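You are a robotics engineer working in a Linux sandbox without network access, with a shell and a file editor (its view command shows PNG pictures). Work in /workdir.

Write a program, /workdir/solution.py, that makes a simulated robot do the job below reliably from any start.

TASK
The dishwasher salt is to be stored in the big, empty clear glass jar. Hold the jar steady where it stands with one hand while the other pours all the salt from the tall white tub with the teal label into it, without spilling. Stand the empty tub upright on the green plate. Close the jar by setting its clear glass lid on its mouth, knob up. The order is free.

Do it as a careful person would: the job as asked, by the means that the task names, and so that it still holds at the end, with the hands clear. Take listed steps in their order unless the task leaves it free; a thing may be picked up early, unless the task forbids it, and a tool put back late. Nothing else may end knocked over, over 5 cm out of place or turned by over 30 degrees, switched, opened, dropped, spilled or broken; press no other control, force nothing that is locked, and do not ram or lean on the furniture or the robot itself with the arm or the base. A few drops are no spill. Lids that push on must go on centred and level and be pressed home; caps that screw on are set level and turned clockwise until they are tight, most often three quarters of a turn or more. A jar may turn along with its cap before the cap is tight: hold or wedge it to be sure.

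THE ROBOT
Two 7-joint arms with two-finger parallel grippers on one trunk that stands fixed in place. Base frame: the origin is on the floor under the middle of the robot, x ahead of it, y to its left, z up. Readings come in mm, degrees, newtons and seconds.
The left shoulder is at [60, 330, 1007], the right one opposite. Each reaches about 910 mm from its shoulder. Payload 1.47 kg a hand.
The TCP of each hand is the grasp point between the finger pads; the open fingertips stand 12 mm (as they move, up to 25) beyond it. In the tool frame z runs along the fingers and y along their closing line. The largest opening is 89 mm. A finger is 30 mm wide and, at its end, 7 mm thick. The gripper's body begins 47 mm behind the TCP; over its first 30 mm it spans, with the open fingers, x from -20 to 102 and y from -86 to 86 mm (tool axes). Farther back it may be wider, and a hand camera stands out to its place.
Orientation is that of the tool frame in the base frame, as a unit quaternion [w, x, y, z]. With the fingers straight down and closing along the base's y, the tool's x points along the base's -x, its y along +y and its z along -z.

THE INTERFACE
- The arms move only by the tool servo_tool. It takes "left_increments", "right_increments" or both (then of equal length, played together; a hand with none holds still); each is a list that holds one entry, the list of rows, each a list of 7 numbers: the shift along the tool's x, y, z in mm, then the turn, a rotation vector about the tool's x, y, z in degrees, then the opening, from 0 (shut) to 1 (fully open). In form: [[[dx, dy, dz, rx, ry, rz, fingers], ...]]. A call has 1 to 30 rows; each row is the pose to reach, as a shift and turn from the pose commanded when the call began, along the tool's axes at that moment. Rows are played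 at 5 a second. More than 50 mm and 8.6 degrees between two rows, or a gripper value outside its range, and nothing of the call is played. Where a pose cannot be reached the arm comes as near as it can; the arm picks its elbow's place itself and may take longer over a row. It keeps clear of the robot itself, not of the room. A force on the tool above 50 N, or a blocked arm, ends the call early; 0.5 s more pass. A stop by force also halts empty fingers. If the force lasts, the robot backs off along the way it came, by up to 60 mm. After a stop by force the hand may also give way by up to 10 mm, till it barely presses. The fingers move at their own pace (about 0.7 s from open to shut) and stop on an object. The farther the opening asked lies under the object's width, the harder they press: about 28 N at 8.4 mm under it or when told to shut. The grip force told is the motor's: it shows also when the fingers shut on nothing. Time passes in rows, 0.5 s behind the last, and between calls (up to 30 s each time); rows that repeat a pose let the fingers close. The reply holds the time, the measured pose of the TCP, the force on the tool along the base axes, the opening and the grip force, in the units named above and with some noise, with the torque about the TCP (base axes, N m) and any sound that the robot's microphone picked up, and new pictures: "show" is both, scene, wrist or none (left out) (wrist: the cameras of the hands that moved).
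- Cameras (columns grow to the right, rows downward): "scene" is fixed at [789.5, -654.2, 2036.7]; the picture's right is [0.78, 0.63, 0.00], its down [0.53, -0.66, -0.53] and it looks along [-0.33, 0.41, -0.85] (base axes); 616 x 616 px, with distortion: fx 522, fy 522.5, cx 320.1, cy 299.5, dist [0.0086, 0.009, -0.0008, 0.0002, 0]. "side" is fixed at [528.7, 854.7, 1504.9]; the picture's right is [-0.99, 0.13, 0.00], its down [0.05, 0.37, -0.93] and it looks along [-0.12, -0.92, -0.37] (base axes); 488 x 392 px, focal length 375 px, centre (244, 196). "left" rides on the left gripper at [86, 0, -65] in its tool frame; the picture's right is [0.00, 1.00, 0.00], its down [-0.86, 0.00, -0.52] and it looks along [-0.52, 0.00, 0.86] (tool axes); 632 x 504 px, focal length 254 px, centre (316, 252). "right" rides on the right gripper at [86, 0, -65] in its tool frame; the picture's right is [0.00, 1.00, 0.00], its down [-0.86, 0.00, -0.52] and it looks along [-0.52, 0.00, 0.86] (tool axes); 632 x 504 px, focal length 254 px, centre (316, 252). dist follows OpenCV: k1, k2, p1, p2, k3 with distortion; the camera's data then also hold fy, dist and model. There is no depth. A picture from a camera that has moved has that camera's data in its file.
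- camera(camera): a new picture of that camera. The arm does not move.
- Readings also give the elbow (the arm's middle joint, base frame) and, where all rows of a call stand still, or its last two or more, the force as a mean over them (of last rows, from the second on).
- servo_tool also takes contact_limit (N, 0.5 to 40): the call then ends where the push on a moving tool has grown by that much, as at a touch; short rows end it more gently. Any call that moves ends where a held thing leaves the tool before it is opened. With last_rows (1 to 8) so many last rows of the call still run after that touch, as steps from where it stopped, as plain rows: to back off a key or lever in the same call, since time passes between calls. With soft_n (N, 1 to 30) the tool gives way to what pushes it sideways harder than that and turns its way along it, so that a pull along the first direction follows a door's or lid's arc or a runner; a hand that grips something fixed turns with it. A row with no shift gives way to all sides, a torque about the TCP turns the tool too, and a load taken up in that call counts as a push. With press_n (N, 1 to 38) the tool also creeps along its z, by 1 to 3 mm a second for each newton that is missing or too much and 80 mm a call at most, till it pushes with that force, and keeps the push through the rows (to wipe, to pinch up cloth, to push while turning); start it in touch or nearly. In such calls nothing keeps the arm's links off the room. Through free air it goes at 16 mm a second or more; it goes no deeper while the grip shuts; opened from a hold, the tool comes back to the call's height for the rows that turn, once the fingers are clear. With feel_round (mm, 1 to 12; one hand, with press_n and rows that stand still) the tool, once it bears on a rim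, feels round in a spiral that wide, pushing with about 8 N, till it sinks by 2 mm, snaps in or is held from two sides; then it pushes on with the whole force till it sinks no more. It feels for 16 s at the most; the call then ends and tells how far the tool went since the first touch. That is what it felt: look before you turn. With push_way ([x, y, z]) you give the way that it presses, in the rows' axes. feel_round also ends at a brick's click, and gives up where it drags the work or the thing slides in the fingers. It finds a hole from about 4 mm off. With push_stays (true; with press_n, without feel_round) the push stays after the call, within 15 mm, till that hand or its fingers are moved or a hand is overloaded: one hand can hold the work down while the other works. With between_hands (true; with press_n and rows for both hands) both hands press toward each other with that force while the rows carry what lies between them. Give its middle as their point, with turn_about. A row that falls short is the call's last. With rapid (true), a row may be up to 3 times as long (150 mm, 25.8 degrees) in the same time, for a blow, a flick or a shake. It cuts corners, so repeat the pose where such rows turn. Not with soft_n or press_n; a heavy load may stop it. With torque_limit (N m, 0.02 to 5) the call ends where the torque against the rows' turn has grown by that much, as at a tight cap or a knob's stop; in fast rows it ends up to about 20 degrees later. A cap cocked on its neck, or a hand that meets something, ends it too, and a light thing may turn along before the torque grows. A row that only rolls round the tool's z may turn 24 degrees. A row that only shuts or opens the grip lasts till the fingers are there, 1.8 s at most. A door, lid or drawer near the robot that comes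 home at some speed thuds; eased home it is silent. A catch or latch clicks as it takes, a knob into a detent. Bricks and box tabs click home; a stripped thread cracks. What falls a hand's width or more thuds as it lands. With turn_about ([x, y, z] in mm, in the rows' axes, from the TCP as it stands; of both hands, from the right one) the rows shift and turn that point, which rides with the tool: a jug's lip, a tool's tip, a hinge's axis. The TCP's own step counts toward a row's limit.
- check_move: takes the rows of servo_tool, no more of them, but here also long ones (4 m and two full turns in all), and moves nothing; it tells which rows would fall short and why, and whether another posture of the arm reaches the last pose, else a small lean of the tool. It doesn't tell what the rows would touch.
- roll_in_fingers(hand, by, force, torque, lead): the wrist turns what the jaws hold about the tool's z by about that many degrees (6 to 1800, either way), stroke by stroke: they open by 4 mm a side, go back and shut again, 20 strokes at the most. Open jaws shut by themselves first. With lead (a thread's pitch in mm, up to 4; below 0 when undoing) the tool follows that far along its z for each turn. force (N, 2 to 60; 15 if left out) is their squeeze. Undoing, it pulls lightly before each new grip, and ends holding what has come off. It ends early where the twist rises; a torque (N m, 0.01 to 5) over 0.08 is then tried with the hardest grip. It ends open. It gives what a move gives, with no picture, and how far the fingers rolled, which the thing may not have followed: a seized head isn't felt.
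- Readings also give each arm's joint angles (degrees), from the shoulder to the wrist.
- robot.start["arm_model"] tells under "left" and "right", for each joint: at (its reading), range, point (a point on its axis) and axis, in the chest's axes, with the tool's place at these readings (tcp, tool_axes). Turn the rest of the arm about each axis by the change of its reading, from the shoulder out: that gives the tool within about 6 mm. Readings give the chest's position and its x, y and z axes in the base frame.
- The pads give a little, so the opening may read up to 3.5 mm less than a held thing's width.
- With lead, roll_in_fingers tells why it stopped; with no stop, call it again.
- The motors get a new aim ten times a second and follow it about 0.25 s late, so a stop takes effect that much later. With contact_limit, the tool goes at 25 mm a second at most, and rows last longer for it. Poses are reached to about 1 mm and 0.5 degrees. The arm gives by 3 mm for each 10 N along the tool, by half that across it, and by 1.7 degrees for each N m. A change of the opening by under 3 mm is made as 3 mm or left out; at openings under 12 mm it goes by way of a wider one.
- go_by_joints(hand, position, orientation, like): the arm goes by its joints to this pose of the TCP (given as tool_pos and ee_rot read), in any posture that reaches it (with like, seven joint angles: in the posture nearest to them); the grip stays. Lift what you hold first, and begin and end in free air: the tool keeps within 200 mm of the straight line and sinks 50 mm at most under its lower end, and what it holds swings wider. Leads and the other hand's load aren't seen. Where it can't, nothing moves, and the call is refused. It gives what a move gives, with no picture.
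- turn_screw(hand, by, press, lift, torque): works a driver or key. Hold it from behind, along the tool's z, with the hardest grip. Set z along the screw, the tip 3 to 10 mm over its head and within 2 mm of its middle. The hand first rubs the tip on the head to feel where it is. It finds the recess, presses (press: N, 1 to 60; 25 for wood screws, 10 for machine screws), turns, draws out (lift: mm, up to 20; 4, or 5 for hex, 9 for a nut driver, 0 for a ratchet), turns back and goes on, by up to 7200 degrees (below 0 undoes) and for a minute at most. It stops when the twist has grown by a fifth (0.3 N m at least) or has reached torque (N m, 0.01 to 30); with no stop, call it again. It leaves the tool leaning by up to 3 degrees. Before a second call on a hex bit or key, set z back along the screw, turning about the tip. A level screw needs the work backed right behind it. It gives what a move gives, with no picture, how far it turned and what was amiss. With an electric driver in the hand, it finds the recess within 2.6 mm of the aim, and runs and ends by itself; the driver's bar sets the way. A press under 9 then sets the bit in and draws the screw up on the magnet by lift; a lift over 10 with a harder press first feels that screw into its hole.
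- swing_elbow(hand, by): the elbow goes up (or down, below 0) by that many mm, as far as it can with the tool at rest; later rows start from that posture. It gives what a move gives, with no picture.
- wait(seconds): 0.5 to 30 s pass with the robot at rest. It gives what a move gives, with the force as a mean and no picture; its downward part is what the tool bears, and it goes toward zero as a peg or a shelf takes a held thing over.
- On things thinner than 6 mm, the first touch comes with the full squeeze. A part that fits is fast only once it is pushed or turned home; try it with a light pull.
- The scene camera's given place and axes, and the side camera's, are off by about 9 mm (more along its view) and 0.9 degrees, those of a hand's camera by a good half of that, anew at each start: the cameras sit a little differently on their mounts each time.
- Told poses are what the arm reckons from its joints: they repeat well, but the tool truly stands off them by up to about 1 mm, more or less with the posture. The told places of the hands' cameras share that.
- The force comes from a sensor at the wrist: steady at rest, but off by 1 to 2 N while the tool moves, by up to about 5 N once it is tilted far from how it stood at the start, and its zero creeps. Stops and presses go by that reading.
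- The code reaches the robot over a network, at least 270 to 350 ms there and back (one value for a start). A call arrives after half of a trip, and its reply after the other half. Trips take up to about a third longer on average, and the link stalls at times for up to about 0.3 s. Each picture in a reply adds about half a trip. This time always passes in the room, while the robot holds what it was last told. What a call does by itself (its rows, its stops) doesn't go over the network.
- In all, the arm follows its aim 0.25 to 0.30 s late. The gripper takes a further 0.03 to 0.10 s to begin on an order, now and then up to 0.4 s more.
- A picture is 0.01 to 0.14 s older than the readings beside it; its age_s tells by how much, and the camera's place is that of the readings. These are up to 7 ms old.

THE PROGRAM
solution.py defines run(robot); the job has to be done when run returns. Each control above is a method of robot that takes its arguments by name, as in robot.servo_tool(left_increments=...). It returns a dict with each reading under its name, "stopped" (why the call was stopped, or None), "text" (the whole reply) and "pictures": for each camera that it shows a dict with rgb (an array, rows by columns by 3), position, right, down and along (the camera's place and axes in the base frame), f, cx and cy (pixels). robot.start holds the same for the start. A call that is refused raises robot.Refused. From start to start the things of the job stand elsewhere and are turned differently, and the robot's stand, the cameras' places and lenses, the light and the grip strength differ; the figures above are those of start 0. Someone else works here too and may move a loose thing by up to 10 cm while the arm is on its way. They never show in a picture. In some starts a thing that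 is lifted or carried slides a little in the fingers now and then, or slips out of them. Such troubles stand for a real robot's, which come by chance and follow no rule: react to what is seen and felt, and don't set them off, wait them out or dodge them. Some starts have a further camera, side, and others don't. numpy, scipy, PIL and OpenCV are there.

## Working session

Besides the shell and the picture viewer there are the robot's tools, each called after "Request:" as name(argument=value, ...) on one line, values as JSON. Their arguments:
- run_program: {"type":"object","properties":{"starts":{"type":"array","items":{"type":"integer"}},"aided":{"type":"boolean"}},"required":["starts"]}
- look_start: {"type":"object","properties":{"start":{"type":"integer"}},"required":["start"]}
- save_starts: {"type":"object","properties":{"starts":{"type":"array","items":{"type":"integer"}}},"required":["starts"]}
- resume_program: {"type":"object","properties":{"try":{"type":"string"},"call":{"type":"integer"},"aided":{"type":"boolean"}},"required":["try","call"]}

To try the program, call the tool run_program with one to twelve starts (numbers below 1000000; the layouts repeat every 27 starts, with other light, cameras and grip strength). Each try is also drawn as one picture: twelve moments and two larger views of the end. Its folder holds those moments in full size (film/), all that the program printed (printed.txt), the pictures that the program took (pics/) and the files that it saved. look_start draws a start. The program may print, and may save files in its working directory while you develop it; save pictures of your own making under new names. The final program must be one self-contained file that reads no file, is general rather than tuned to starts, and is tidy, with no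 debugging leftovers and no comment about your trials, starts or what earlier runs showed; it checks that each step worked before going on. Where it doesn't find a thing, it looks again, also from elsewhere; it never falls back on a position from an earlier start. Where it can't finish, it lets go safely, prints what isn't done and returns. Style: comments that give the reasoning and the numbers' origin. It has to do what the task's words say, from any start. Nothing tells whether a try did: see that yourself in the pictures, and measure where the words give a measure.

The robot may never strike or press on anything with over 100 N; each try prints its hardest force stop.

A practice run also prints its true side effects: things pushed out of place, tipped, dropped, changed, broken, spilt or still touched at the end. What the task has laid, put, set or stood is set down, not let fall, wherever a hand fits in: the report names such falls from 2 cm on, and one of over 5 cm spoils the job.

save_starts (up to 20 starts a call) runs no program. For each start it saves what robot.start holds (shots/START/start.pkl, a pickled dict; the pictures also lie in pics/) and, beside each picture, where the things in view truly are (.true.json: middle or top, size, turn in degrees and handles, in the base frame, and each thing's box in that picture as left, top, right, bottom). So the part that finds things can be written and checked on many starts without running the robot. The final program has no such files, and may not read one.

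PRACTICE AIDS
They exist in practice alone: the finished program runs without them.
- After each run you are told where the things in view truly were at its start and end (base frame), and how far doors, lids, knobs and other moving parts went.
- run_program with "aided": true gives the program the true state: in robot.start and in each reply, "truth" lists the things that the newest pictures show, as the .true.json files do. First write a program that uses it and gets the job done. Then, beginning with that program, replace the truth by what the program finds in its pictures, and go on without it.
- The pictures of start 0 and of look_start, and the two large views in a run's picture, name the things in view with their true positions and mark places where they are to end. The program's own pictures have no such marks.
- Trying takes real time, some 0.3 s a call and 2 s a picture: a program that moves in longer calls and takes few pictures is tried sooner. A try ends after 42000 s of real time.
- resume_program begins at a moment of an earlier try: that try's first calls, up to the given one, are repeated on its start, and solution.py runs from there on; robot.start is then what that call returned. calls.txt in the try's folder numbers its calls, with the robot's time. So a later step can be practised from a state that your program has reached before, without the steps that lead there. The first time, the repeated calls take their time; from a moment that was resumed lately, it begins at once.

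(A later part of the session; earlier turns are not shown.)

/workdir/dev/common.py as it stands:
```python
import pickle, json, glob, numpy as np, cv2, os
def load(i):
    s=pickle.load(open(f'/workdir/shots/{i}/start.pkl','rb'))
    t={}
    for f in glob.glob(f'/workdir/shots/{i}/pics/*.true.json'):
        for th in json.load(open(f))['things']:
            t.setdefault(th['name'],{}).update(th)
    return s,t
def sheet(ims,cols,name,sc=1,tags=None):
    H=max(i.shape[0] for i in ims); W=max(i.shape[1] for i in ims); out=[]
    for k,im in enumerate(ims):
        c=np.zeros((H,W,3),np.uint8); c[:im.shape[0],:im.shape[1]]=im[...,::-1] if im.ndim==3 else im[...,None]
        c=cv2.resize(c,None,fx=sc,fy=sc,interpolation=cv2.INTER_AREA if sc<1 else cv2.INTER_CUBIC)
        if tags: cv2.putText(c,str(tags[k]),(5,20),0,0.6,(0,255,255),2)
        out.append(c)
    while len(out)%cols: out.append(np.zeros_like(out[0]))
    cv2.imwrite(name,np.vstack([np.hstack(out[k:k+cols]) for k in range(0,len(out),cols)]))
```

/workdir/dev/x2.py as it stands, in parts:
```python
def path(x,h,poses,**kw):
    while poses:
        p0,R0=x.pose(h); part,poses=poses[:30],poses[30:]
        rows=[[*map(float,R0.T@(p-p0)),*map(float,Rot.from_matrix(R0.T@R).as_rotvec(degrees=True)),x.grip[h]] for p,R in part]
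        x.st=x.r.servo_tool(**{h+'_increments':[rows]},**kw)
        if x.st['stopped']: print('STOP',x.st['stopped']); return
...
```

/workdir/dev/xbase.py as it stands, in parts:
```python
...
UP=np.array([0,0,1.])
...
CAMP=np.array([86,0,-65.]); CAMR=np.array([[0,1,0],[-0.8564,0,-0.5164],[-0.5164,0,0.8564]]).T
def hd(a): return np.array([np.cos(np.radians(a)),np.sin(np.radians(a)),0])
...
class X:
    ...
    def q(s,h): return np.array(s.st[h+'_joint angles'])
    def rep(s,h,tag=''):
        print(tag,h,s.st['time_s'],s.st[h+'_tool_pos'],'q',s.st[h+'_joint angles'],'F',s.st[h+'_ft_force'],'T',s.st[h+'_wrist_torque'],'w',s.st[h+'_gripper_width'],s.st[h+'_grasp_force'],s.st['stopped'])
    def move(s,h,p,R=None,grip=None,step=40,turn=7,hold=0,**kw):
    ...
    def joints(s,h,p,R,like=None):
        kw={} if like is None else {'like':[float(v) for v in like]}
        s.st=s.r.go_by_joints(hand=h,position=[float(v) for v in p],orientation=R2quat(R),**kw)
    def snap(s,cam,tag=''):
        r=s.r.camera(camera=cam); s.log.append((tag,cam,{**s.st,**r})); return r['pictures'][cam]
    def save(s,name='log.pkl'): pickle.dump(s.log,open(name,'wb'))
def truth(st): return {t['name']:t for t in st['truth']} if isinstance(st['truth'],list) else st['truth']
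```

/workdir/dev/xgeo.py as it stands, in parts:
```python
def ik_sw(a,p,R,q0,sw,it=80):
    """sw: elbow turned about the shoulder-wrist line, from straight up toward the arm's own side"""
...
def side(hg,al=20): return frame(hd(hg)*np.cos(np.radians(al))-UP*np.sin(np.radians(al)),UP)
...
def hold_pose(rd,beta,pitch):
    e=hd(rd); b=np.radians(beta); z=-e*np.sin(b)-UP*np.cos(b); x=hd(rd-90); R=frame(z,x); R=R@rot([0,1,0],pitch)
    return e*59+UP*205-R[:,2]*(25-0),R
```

```bash
cd /workdir; grep -E '^\S* ?(left|right) [0-9]|^ (left|right)|^\[' runs/005_start6/printed.txt | cut -c1-230 | head -42; python3 -c "
import sys; sys.path.insert(0,'dev')
from common import *
L=pickle.load(open('runs/005_start6/log.pkl','rb'))
print([(l[0],l[1]) for l in L])
S=[l for l in L if l[1]=='right'][1:]; S=[l for l in S if l[0] not in('g','p44','lifted')]
sheet([l[2]['pictures'][l[1]]['rgb'][:504] for l in S],4,'v/a.png',.7,[l[0] for l in S])
S=[l for l in L if l[1]!='right' and l[0] not in ('lidg','lidclosed','p44','holdin')]
sheet([l[2]['pictures'][l[1]]['rgb'][:616] for l in S],5,'v/b.png',.62,[l[0] for l in S])
"
```

```text
[-85.  54. 126. 129. -99.  40.  64.] True
hi right 6.4 [556.0, -134.9, 1207.1] q [-83.8, 55.3, 125.7, 129.4, -99.4, 40.7, 64.0] F [0.1, -0.2, 0.0] T [0.02, -0.01, 0.01] w 88.8 0.1 None
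pre right 8.9 [556.9, -135.6, 1006.8] q [-78.4, 61.2, 101.7, 143.6, -141.7, 40.7, 92.3] F [0.0, 0.2, 0.1] T [-0.01, 0.01, -0.04] w 88.8 0.1 None
g right 13.6 [626.9, -108.8, 977.4] q [-61.6, 63.8, 89.8, 129.7, -147.5, 41.8, 92.6] F [-0.4, -0.1, 0.1] T [0.01, -0.02, -0.03] w 88.8 0.3 None
closed right 15.8 [626.6, -107.8, 977.6] q [-61.6, 64.0, 89.8, 129.6, -147.7, 41.4, 92.4] F [0.0, -0.4, 3.1] T [-0.03, 0.14, 0.03] w 75.6 26.7 None
lifted right 18.2 [625.7, -107.5, 1006.5] q [-63.1, 60.6, 93.1, 128.9, -142.2, 39.7, 90.8] F [0.0, 0.2, -2.6] T [0.0, 0.01, -0.04] w 75.3 26.9 None
lifted right 19.7 [625.7, -107.5, 1006.4] q [-63.1, 60.6, 93.0, 128.9, -142.2, 39.7, 90.8] F [-0.3, 0.1, -2.5] T [0.0, 0.01, -0.05] w 75.3 27.4 None
[113. -21. -94.  77.  14.  77.   2.] True
up left 24.0 [592.8, 191.0, 1261.8] q [112.7, -22.6, -91.8, 76.5, 11.2, 77.2, 3.4] F [-0.4, -0.2, -0.2] T [0.02, -0.03, 0.05] w 88.8 0.1 None
pre left 25.4 [596.3, 182.4, 1170.7] q [101.7, -21.5, -85.5, 95.7, 15.3, 63.5, -4.2] F [-0.3, 0.1, -0.1] T [0.01, -0.02, 0.03] w 30.8 0.1 None
in left 28.8 [605.1, 153.3, 1138.2] q [107.8, -21.6, -89.4, 99.9, 15.6, 56.4, -4.0] F [-0.3, 0.0, 0.0] T [0.01, -0.02, 0.02] w 30.8 0.1 None
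pinch left 31.0 [605.8, 152.8, 1138.8] q [109.4, -21.4, -90.7, 98.8, 14.6, 57.3, -3.9] F [-0.6, -0.4, 2.7] T [0.35, -0.14, 0.01] w 12.7 27.2 None
pinch left 32.4 [605.9, 152.9, 1138.8] q [109.4, -21.4, -90.7, 98.8, 14.6, 57.3, -3.9] F [-0.6, -0.3, 2.8] T [0.35, -0.14, 0.02] w 12.4 26.9 None
[{'name': 'glass jar', 'centre': [586.0, 83.0, 1025.0], 'size': [187.0, 182.0, 220.0], 'yaw': 1.0, 'tilt': 1, 'foot_top_z': [913.0, 1136.0]}, {'name': 'softener salt tub', 'centre': [632.0, -105.0, 1008.0], 'size': [80.0, 78.0, 13
p0 right 37.6 [614.1, 23.3, 1216.7] q [-45.9, 55.7, 103.4, 103.8, -91.0, 29.0, 40.0] F [0.0, 0.3, -2.3] T [-0.06, 0.04, -0.05] w 75.3 26.9 None
p44 right 40.7 [628.0, -9.7, 1188.5] q [-48.7, 43.4, 102.6, 104.7, -90.9, 42.9, 11.3] F [-0.3, 0.4, -2.1] T [-0.01, 0.07, -0.08] w 75.6 26.5 None
p59 right 44.5 [628.8, -9.7, 1186.0] q [-47.8, 37.2, 100.6, 104.9, -94.1, 45.8, 5.8] F [-0.3, 0.0, -2.4] T [0.07, 0.05, -0.02] w 75.6 26.1 None
 left 44.5 [605.8, 153.0, 1138.8] q [109.3, -21.4, -90.7, 98.8, 14.6, 57.2, -3.9] F [-0.6, -0.3, 3.2] T [0.39, -0.17, 0.04] w 12.4 26.7 None
p74 right 47.9 [628.0, -9.0, 1191.7] q [-46.2, 31.7, 98.9, 104.8, -97.4, 49.6, -0.7] F [0.1, -0.2, -2.3] T [0.09, 0.09, 0.01] w 75.6 26.3 None
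 left 47.9 [605.8, 153.0, 1138.8] q [109.3, -21.4, -90.7, 98.8, 14.6, 57.2, -3.9] F [-0.6, -0.2, 3.2] T [0.35, -0.16, 0.04] w 12.4 27.2 None
p89 right 51.3 [625.1, -1.6, 1198.0] q [-42.2, 26.4, 95.5, 104.4, -100.8, 53.7, -7.1] F [-0.1, -0.1, -2.4] T [0.07, 0.08, -0.01] w 75.6 26.0 None
 left 51.3 [605.8, 153.0, 1138.9] q [109.3, -21.4, -90.7, 98.8, 14.6, 57.2, -3.9] F [-0.9, 0.1, 3.7] T [0.39, -0.15, 0.05] w 12.4 26.9 None
p104 right 55.7 [618.7, 10.4, 1210.1] q [-36.5, 21.0, 90.4, 103.8, -103.6, 57.2, -14.0] F [0.2, 0.1, -2.2] T [0.03, 0.03, -0.03] w 75.6 26.0 None
 left 55.7 [605.8, 153.0, 1138.9] q [109.3, -21.4, -90.7, 98.8, 14.6, 57.2, -3.9] F [-0.7, -0.3, 3.3] T [0.37, -0.19, 0.07] w 12.4 26.8 None
p119 right 59.0 [612.7, 25.0, 1222.2] q [-28.0, 18.0, 83.3, 103.4, -109.3, 61.4, -20.7] F [0.4, -0.4, -0.9] T [0.02, -0.06, 0.02] w 75.6 25.7 None
 left 59.0 [605.7, 152.7, 1138.9] q [109.3, -21.3, -90.6, 98.8, 14.6, 57.2, -3.9] F [-0.9, -0.2, 3.4] T [0.37, -0.19, 0.04] w 12.4 26.7 None
p134 right 62.4 [604.5, 42.3, 1239.3] q [-20.5, 17.9, 78.6, 102.7, -115.3, 66.4, -30.3] F [0.2, -0.4, -0.5] T [0.02, -0.02, 0.03] w 75.6 25.4 None
 left 62.4 [605.7, 152.8, 1138.9] q [109.3, -21.3, -90.6, 98.8, 14.6, 57.2, -3.9] F [-0.9, -0.4, 3.4] T [0.41, -0.19, 0.04] w 12.4 26.6 None
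back right 70.2 [613.0, 22.9, 1217.6] q [-46.3, 55.3, 103.3, 104.0, -90.7, 28.3, 39.9] F [-0.5, 0.3, 0.6] T [-0.09, 0.06, -0.08] w 75.6 25.4 None
overplate right 75.0 [581.6, -461.2, 1216.6] q [-112.1, 62.0, 125.9, 127.9, -101.9, 49.1, 60.8] F [-0.5, -0.4, -0.5] T [0.04, -0.04, 0.05] w 75.6 25.2 None
aboveplate right 84.7 [582.5, -461.2, 1004.7] q [-111.0, 70.5, 100.6, 144.1, -141.6, 46.9, 84.4] F [0.1, -0.4, -0.3] T [0.05, 0.02, 0.04] w 75.6 25.1 None
down right 88.2 [582.1, -460.8, 983.8] q [-110.2, 71.8, 97.4, 144.8, -146.0, 47.5, 86.2] F [0.0, -0.6, 0.0] T [0.05, -0.03, 0.05] w 75.6 25.3 stopped in row 13 (right hand): the force on the tool changed by as much as was asked; t
out right 92.7 [518.4, -445.0, 1013.5] q [-125.0, 72.9, 108.1, 156.1, -137.0, 45.7, 82.2] F [0.3, -0.2, -0.2] T [0.04, -0.02, -0.01] w 88.8 0.2 None
lidpre left 99.3 [594.3, 294.0, 1050.8] q [58.0, -18.3, -51.2, 128.7, -29.6, 30.0, 21.6] F [-0.1, -0.1, 0.0] T [0.02, 0.0, 0.02] w 65.9 0.0 None
lidg left 103.9 [595.2, 293.2, 980.7] q [62.6, -10.9, -59.6, 135.2, -26.0, 16.9, 19.2] F [0.3, 0.2, 0.3] T [-0.02, 0.06, 0.0] w 66.4 0.0 None
lidclosed left 106.1 [595.1, 291.9, 983.0] q [61.8, -11.1, -58.9, 135.6, -27.2, 16.0, 20.1] F [0.0, -0.5, 2.9] T [0.17, -0.18, -0.03] w 37.5 27.4 None
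lidlift left 109.4 [593.7, 294.4, 1008.3] q [59.8, -14.7, -55.6, 132.9, -28.2, 22.7, 20.6] F [0.0, 0.1, -1.9] T [0.0, 0.02, 0.0] w 37.5 26.7 None
overjar left 115.6 [586.8, 84.4, 1240.8] q [73.2, -3.9, -45.9, 89.4, -4.2, 58.0, 2.4] F [-0.1, 0.0, -2.2] T [0.01, 0.0, 0.0] w 37.5 26.9 None
liddown left 120.2 [586.6, 83.8, 1197.5] q [72.2, -6.0, -44.2, 98.1, -7.1, 51.4, 4.4] F [-0.2, 0.2, -2.0] T [0.0, 0.01, 0.0] w 37.5 27.5 stopped in row 17 (left hand): the force on the tool changed by as much as was asked; the com
liddown left 121.6 [586.7, 83.8, 1198.0] q [72.2, -6.0, -44.2, 98.0, -7.0, 51.5, 4.3] F [-0.2, 0.2, -2.1] T [-0.02, -0.01, 0.0] w 37.5 26.7 None
[('hi', 'right'), ('pre', 'right'), ('g', 'right'), ('closed', 'right'), ('lifted', 'right'), ('holdpre', 'left'), ('holdin', 'left'), ('pinch', 'left'), ('p44', 'right'), ('p44', 'scene'), ('p59', 'right'), ('p74', 'right'), ('p89', 'right'), ('p89', 'left'), ('p89', 'scene'), ('p104', 'right'), ('p119', 'right'), ('p134', 'right'), ('p134', 'left'), ('p134', 'scene'), ('back', 'right'), ('overplate', 'right'), ('released', 'left'), ('down', 'right'), ('placed', 'right'), ('lidpre', 'left'), ('lidg', 'left'), ('lidclosed', 'left'), ('lidlift', 'left'), ('overjar', 'left'), ('liddown', 'left'), ('done', 'left'), ('done', 'scene')]
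```

View /workdir/v/a.png

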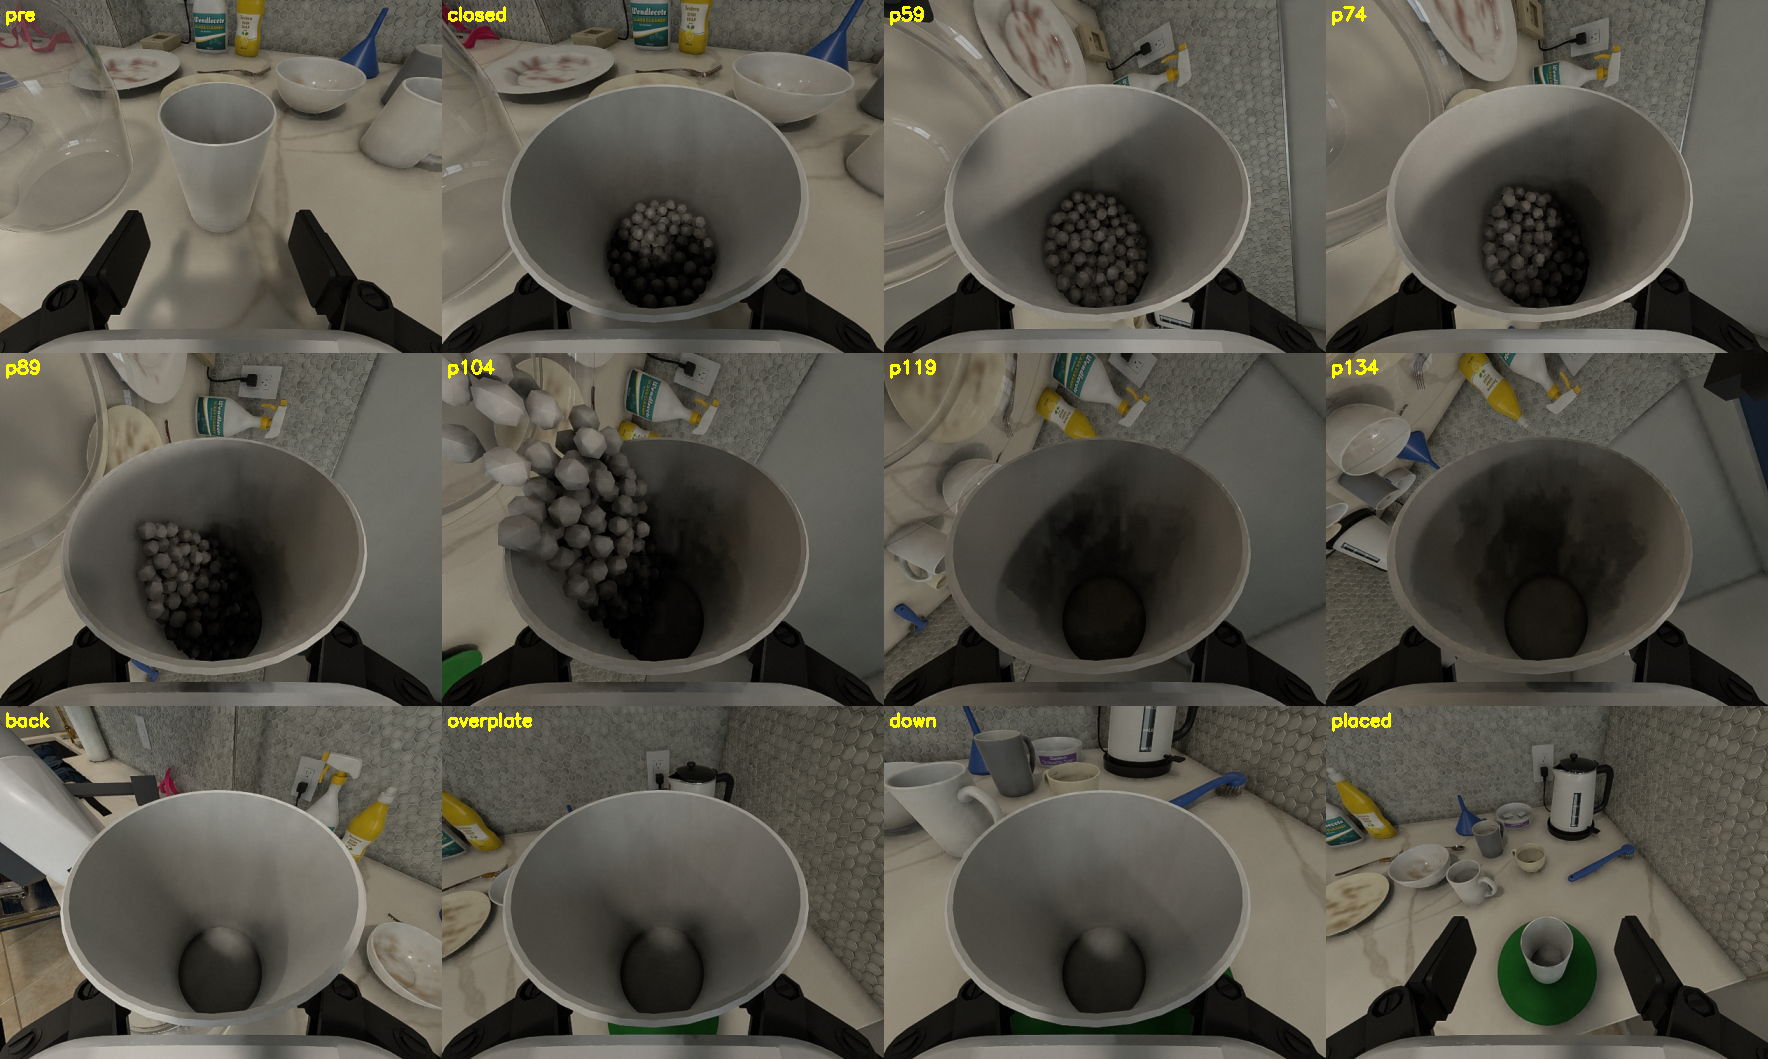

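View /workdir/v/b.png

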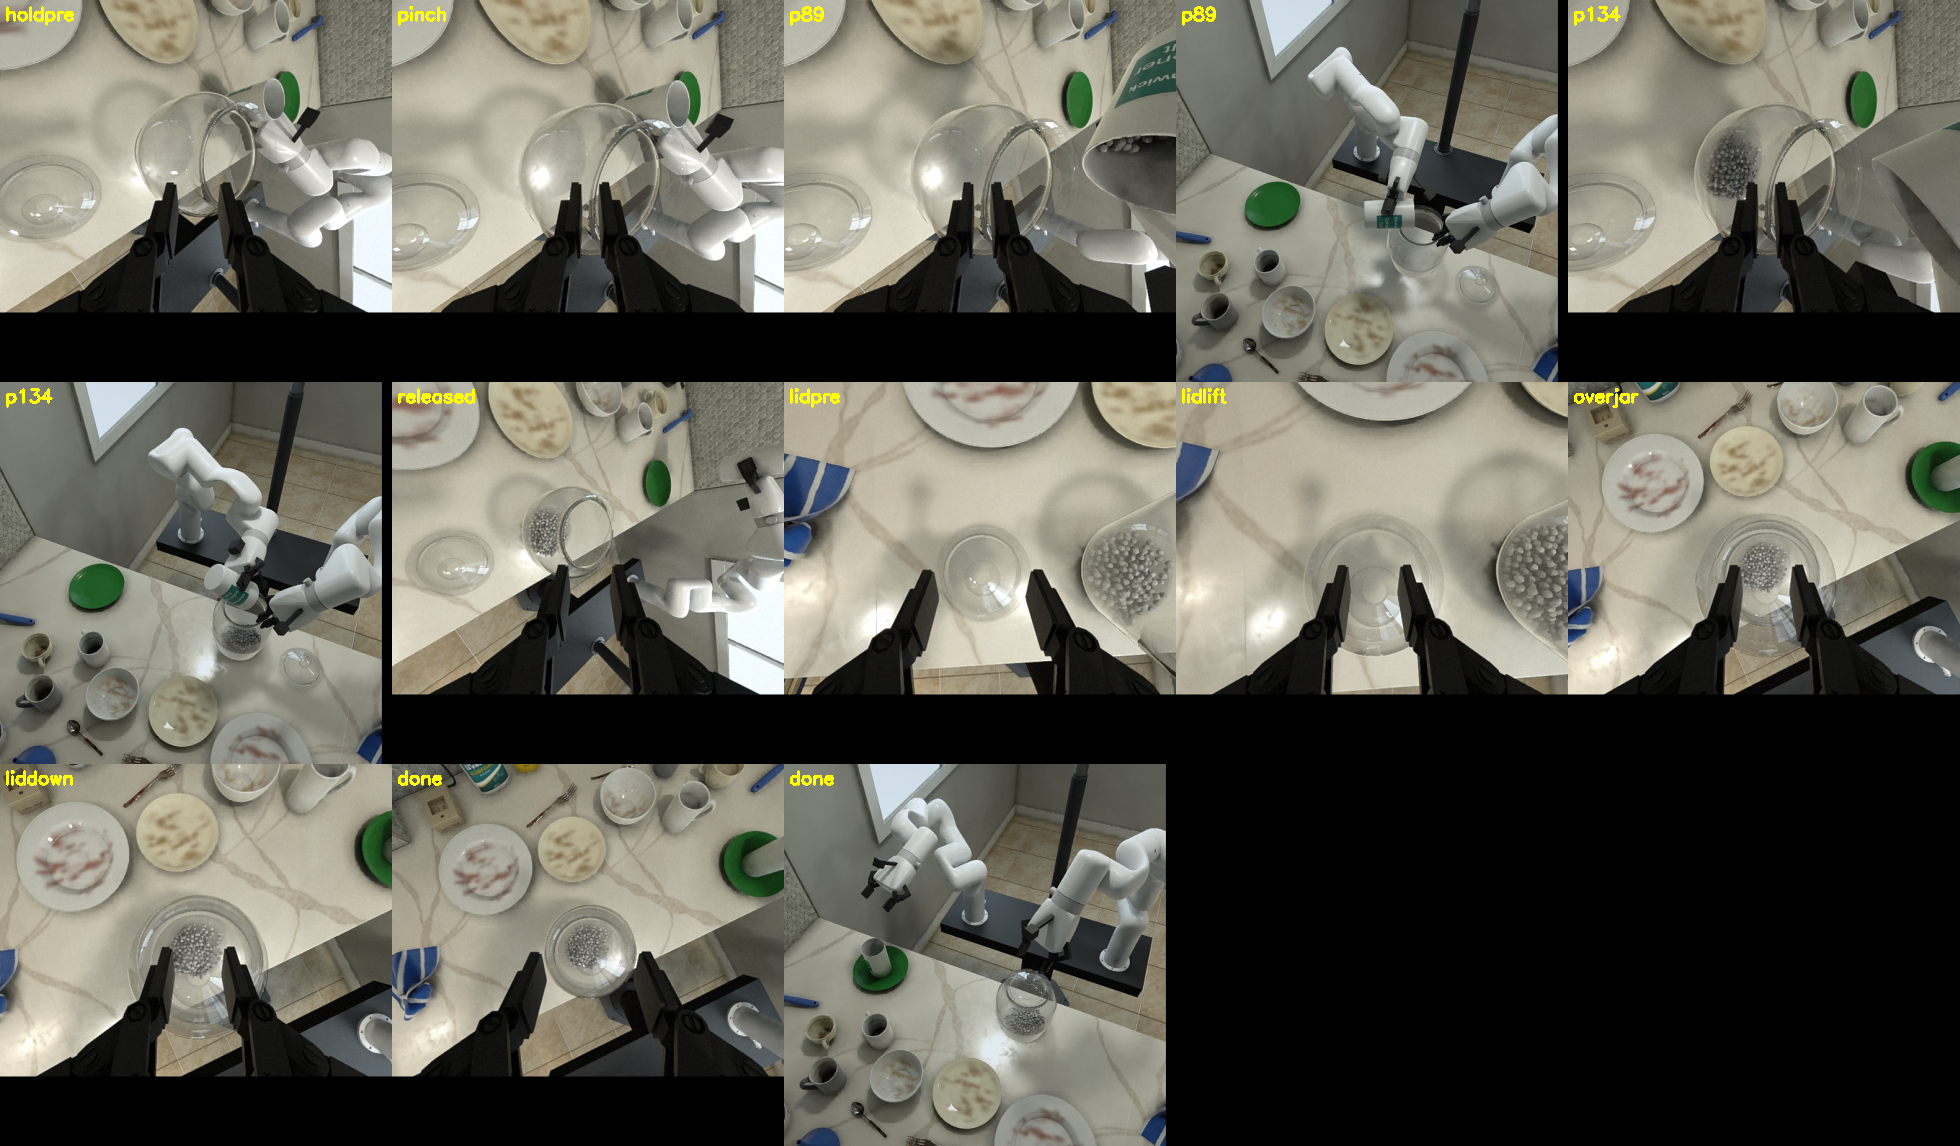

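```bash
cd /workdir; cat > dev/x3.py <<'E'
def run(robot):
    x=X(robot); T=truth(robot.start); x.log.append(('start',None,robot.start))
    jar,lid,tub,plate=[np.array([*T[n]['centre'][:2],914.]) for n in('glass jar','glass jar lid','softener salt tub','side plate')]
    rng=np.random.default_rng(int(jar[0]+robot.start['pictures']['scene']['f'])); nz=lambda s:np.r_[rng.normal(0,s,2),0]
    for h,y,sw in (('left',250,30),('right',-280,60)):
        R=side(0,62); p=np.array([525,y,1295.]); q,ok=ik_sw(x.arm[h],p,R,[0,0,0,90,0,60,0] if h=='left' else [-60,50,70,120,-60,40,90],sw); print(q.round(),ok)
        x.joints(h,p,R,q); x.rep(h,'survey')
    x.snap('left','survey'); x.snap('right','survey'); x.snap('scene','survey')
    bear=lambda h,c:np.degrees(np.arctan2(c[1]-(330 if h=='left' else -330),c[0]-60))
    def over(h,c,z,tag,pitch=59):
        R=side(bear(h,c),pitch); x.move(h,c+UP*z-R@CAMP,R); x.rep(h,tag); x.snap(h,tag)
    over('right',tub+nz(5),330,'tub_top')
    b=bear('right',tub); R=side(b); g=tub+UP*63-hd(b)*5+nz(2); pre=g-hd(b)*75+UP*30
    x.move('right',pre+UP*90,R); x.move('right',pre,R); x.rep('right','pre'); x.snap('right','tub_pre')
    over('left',jar+nz(5),390,'jar_top')
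    pl,Rl=hold_pose(70,35,25); pl=pl+jar+nz(1)
    x.move('left',pl-Rl[:,2]*60+UP*20,Rl,grip=.35); x.rep('left','holdpre'); x.snap('left','holdpre')
    x.move('left',pl-Rl[:,2]*60+UP*80,Rl,grip=1)
    over('left',lid+nz(5),400,'lid_high'); over('left',lid+nz(5),235,'lid_top')
    x.save()
E
cat dev/kin.py dev/xbase.py dev/xgeo.py dev/x3.py > solution.py
```

```text
(no output)
```

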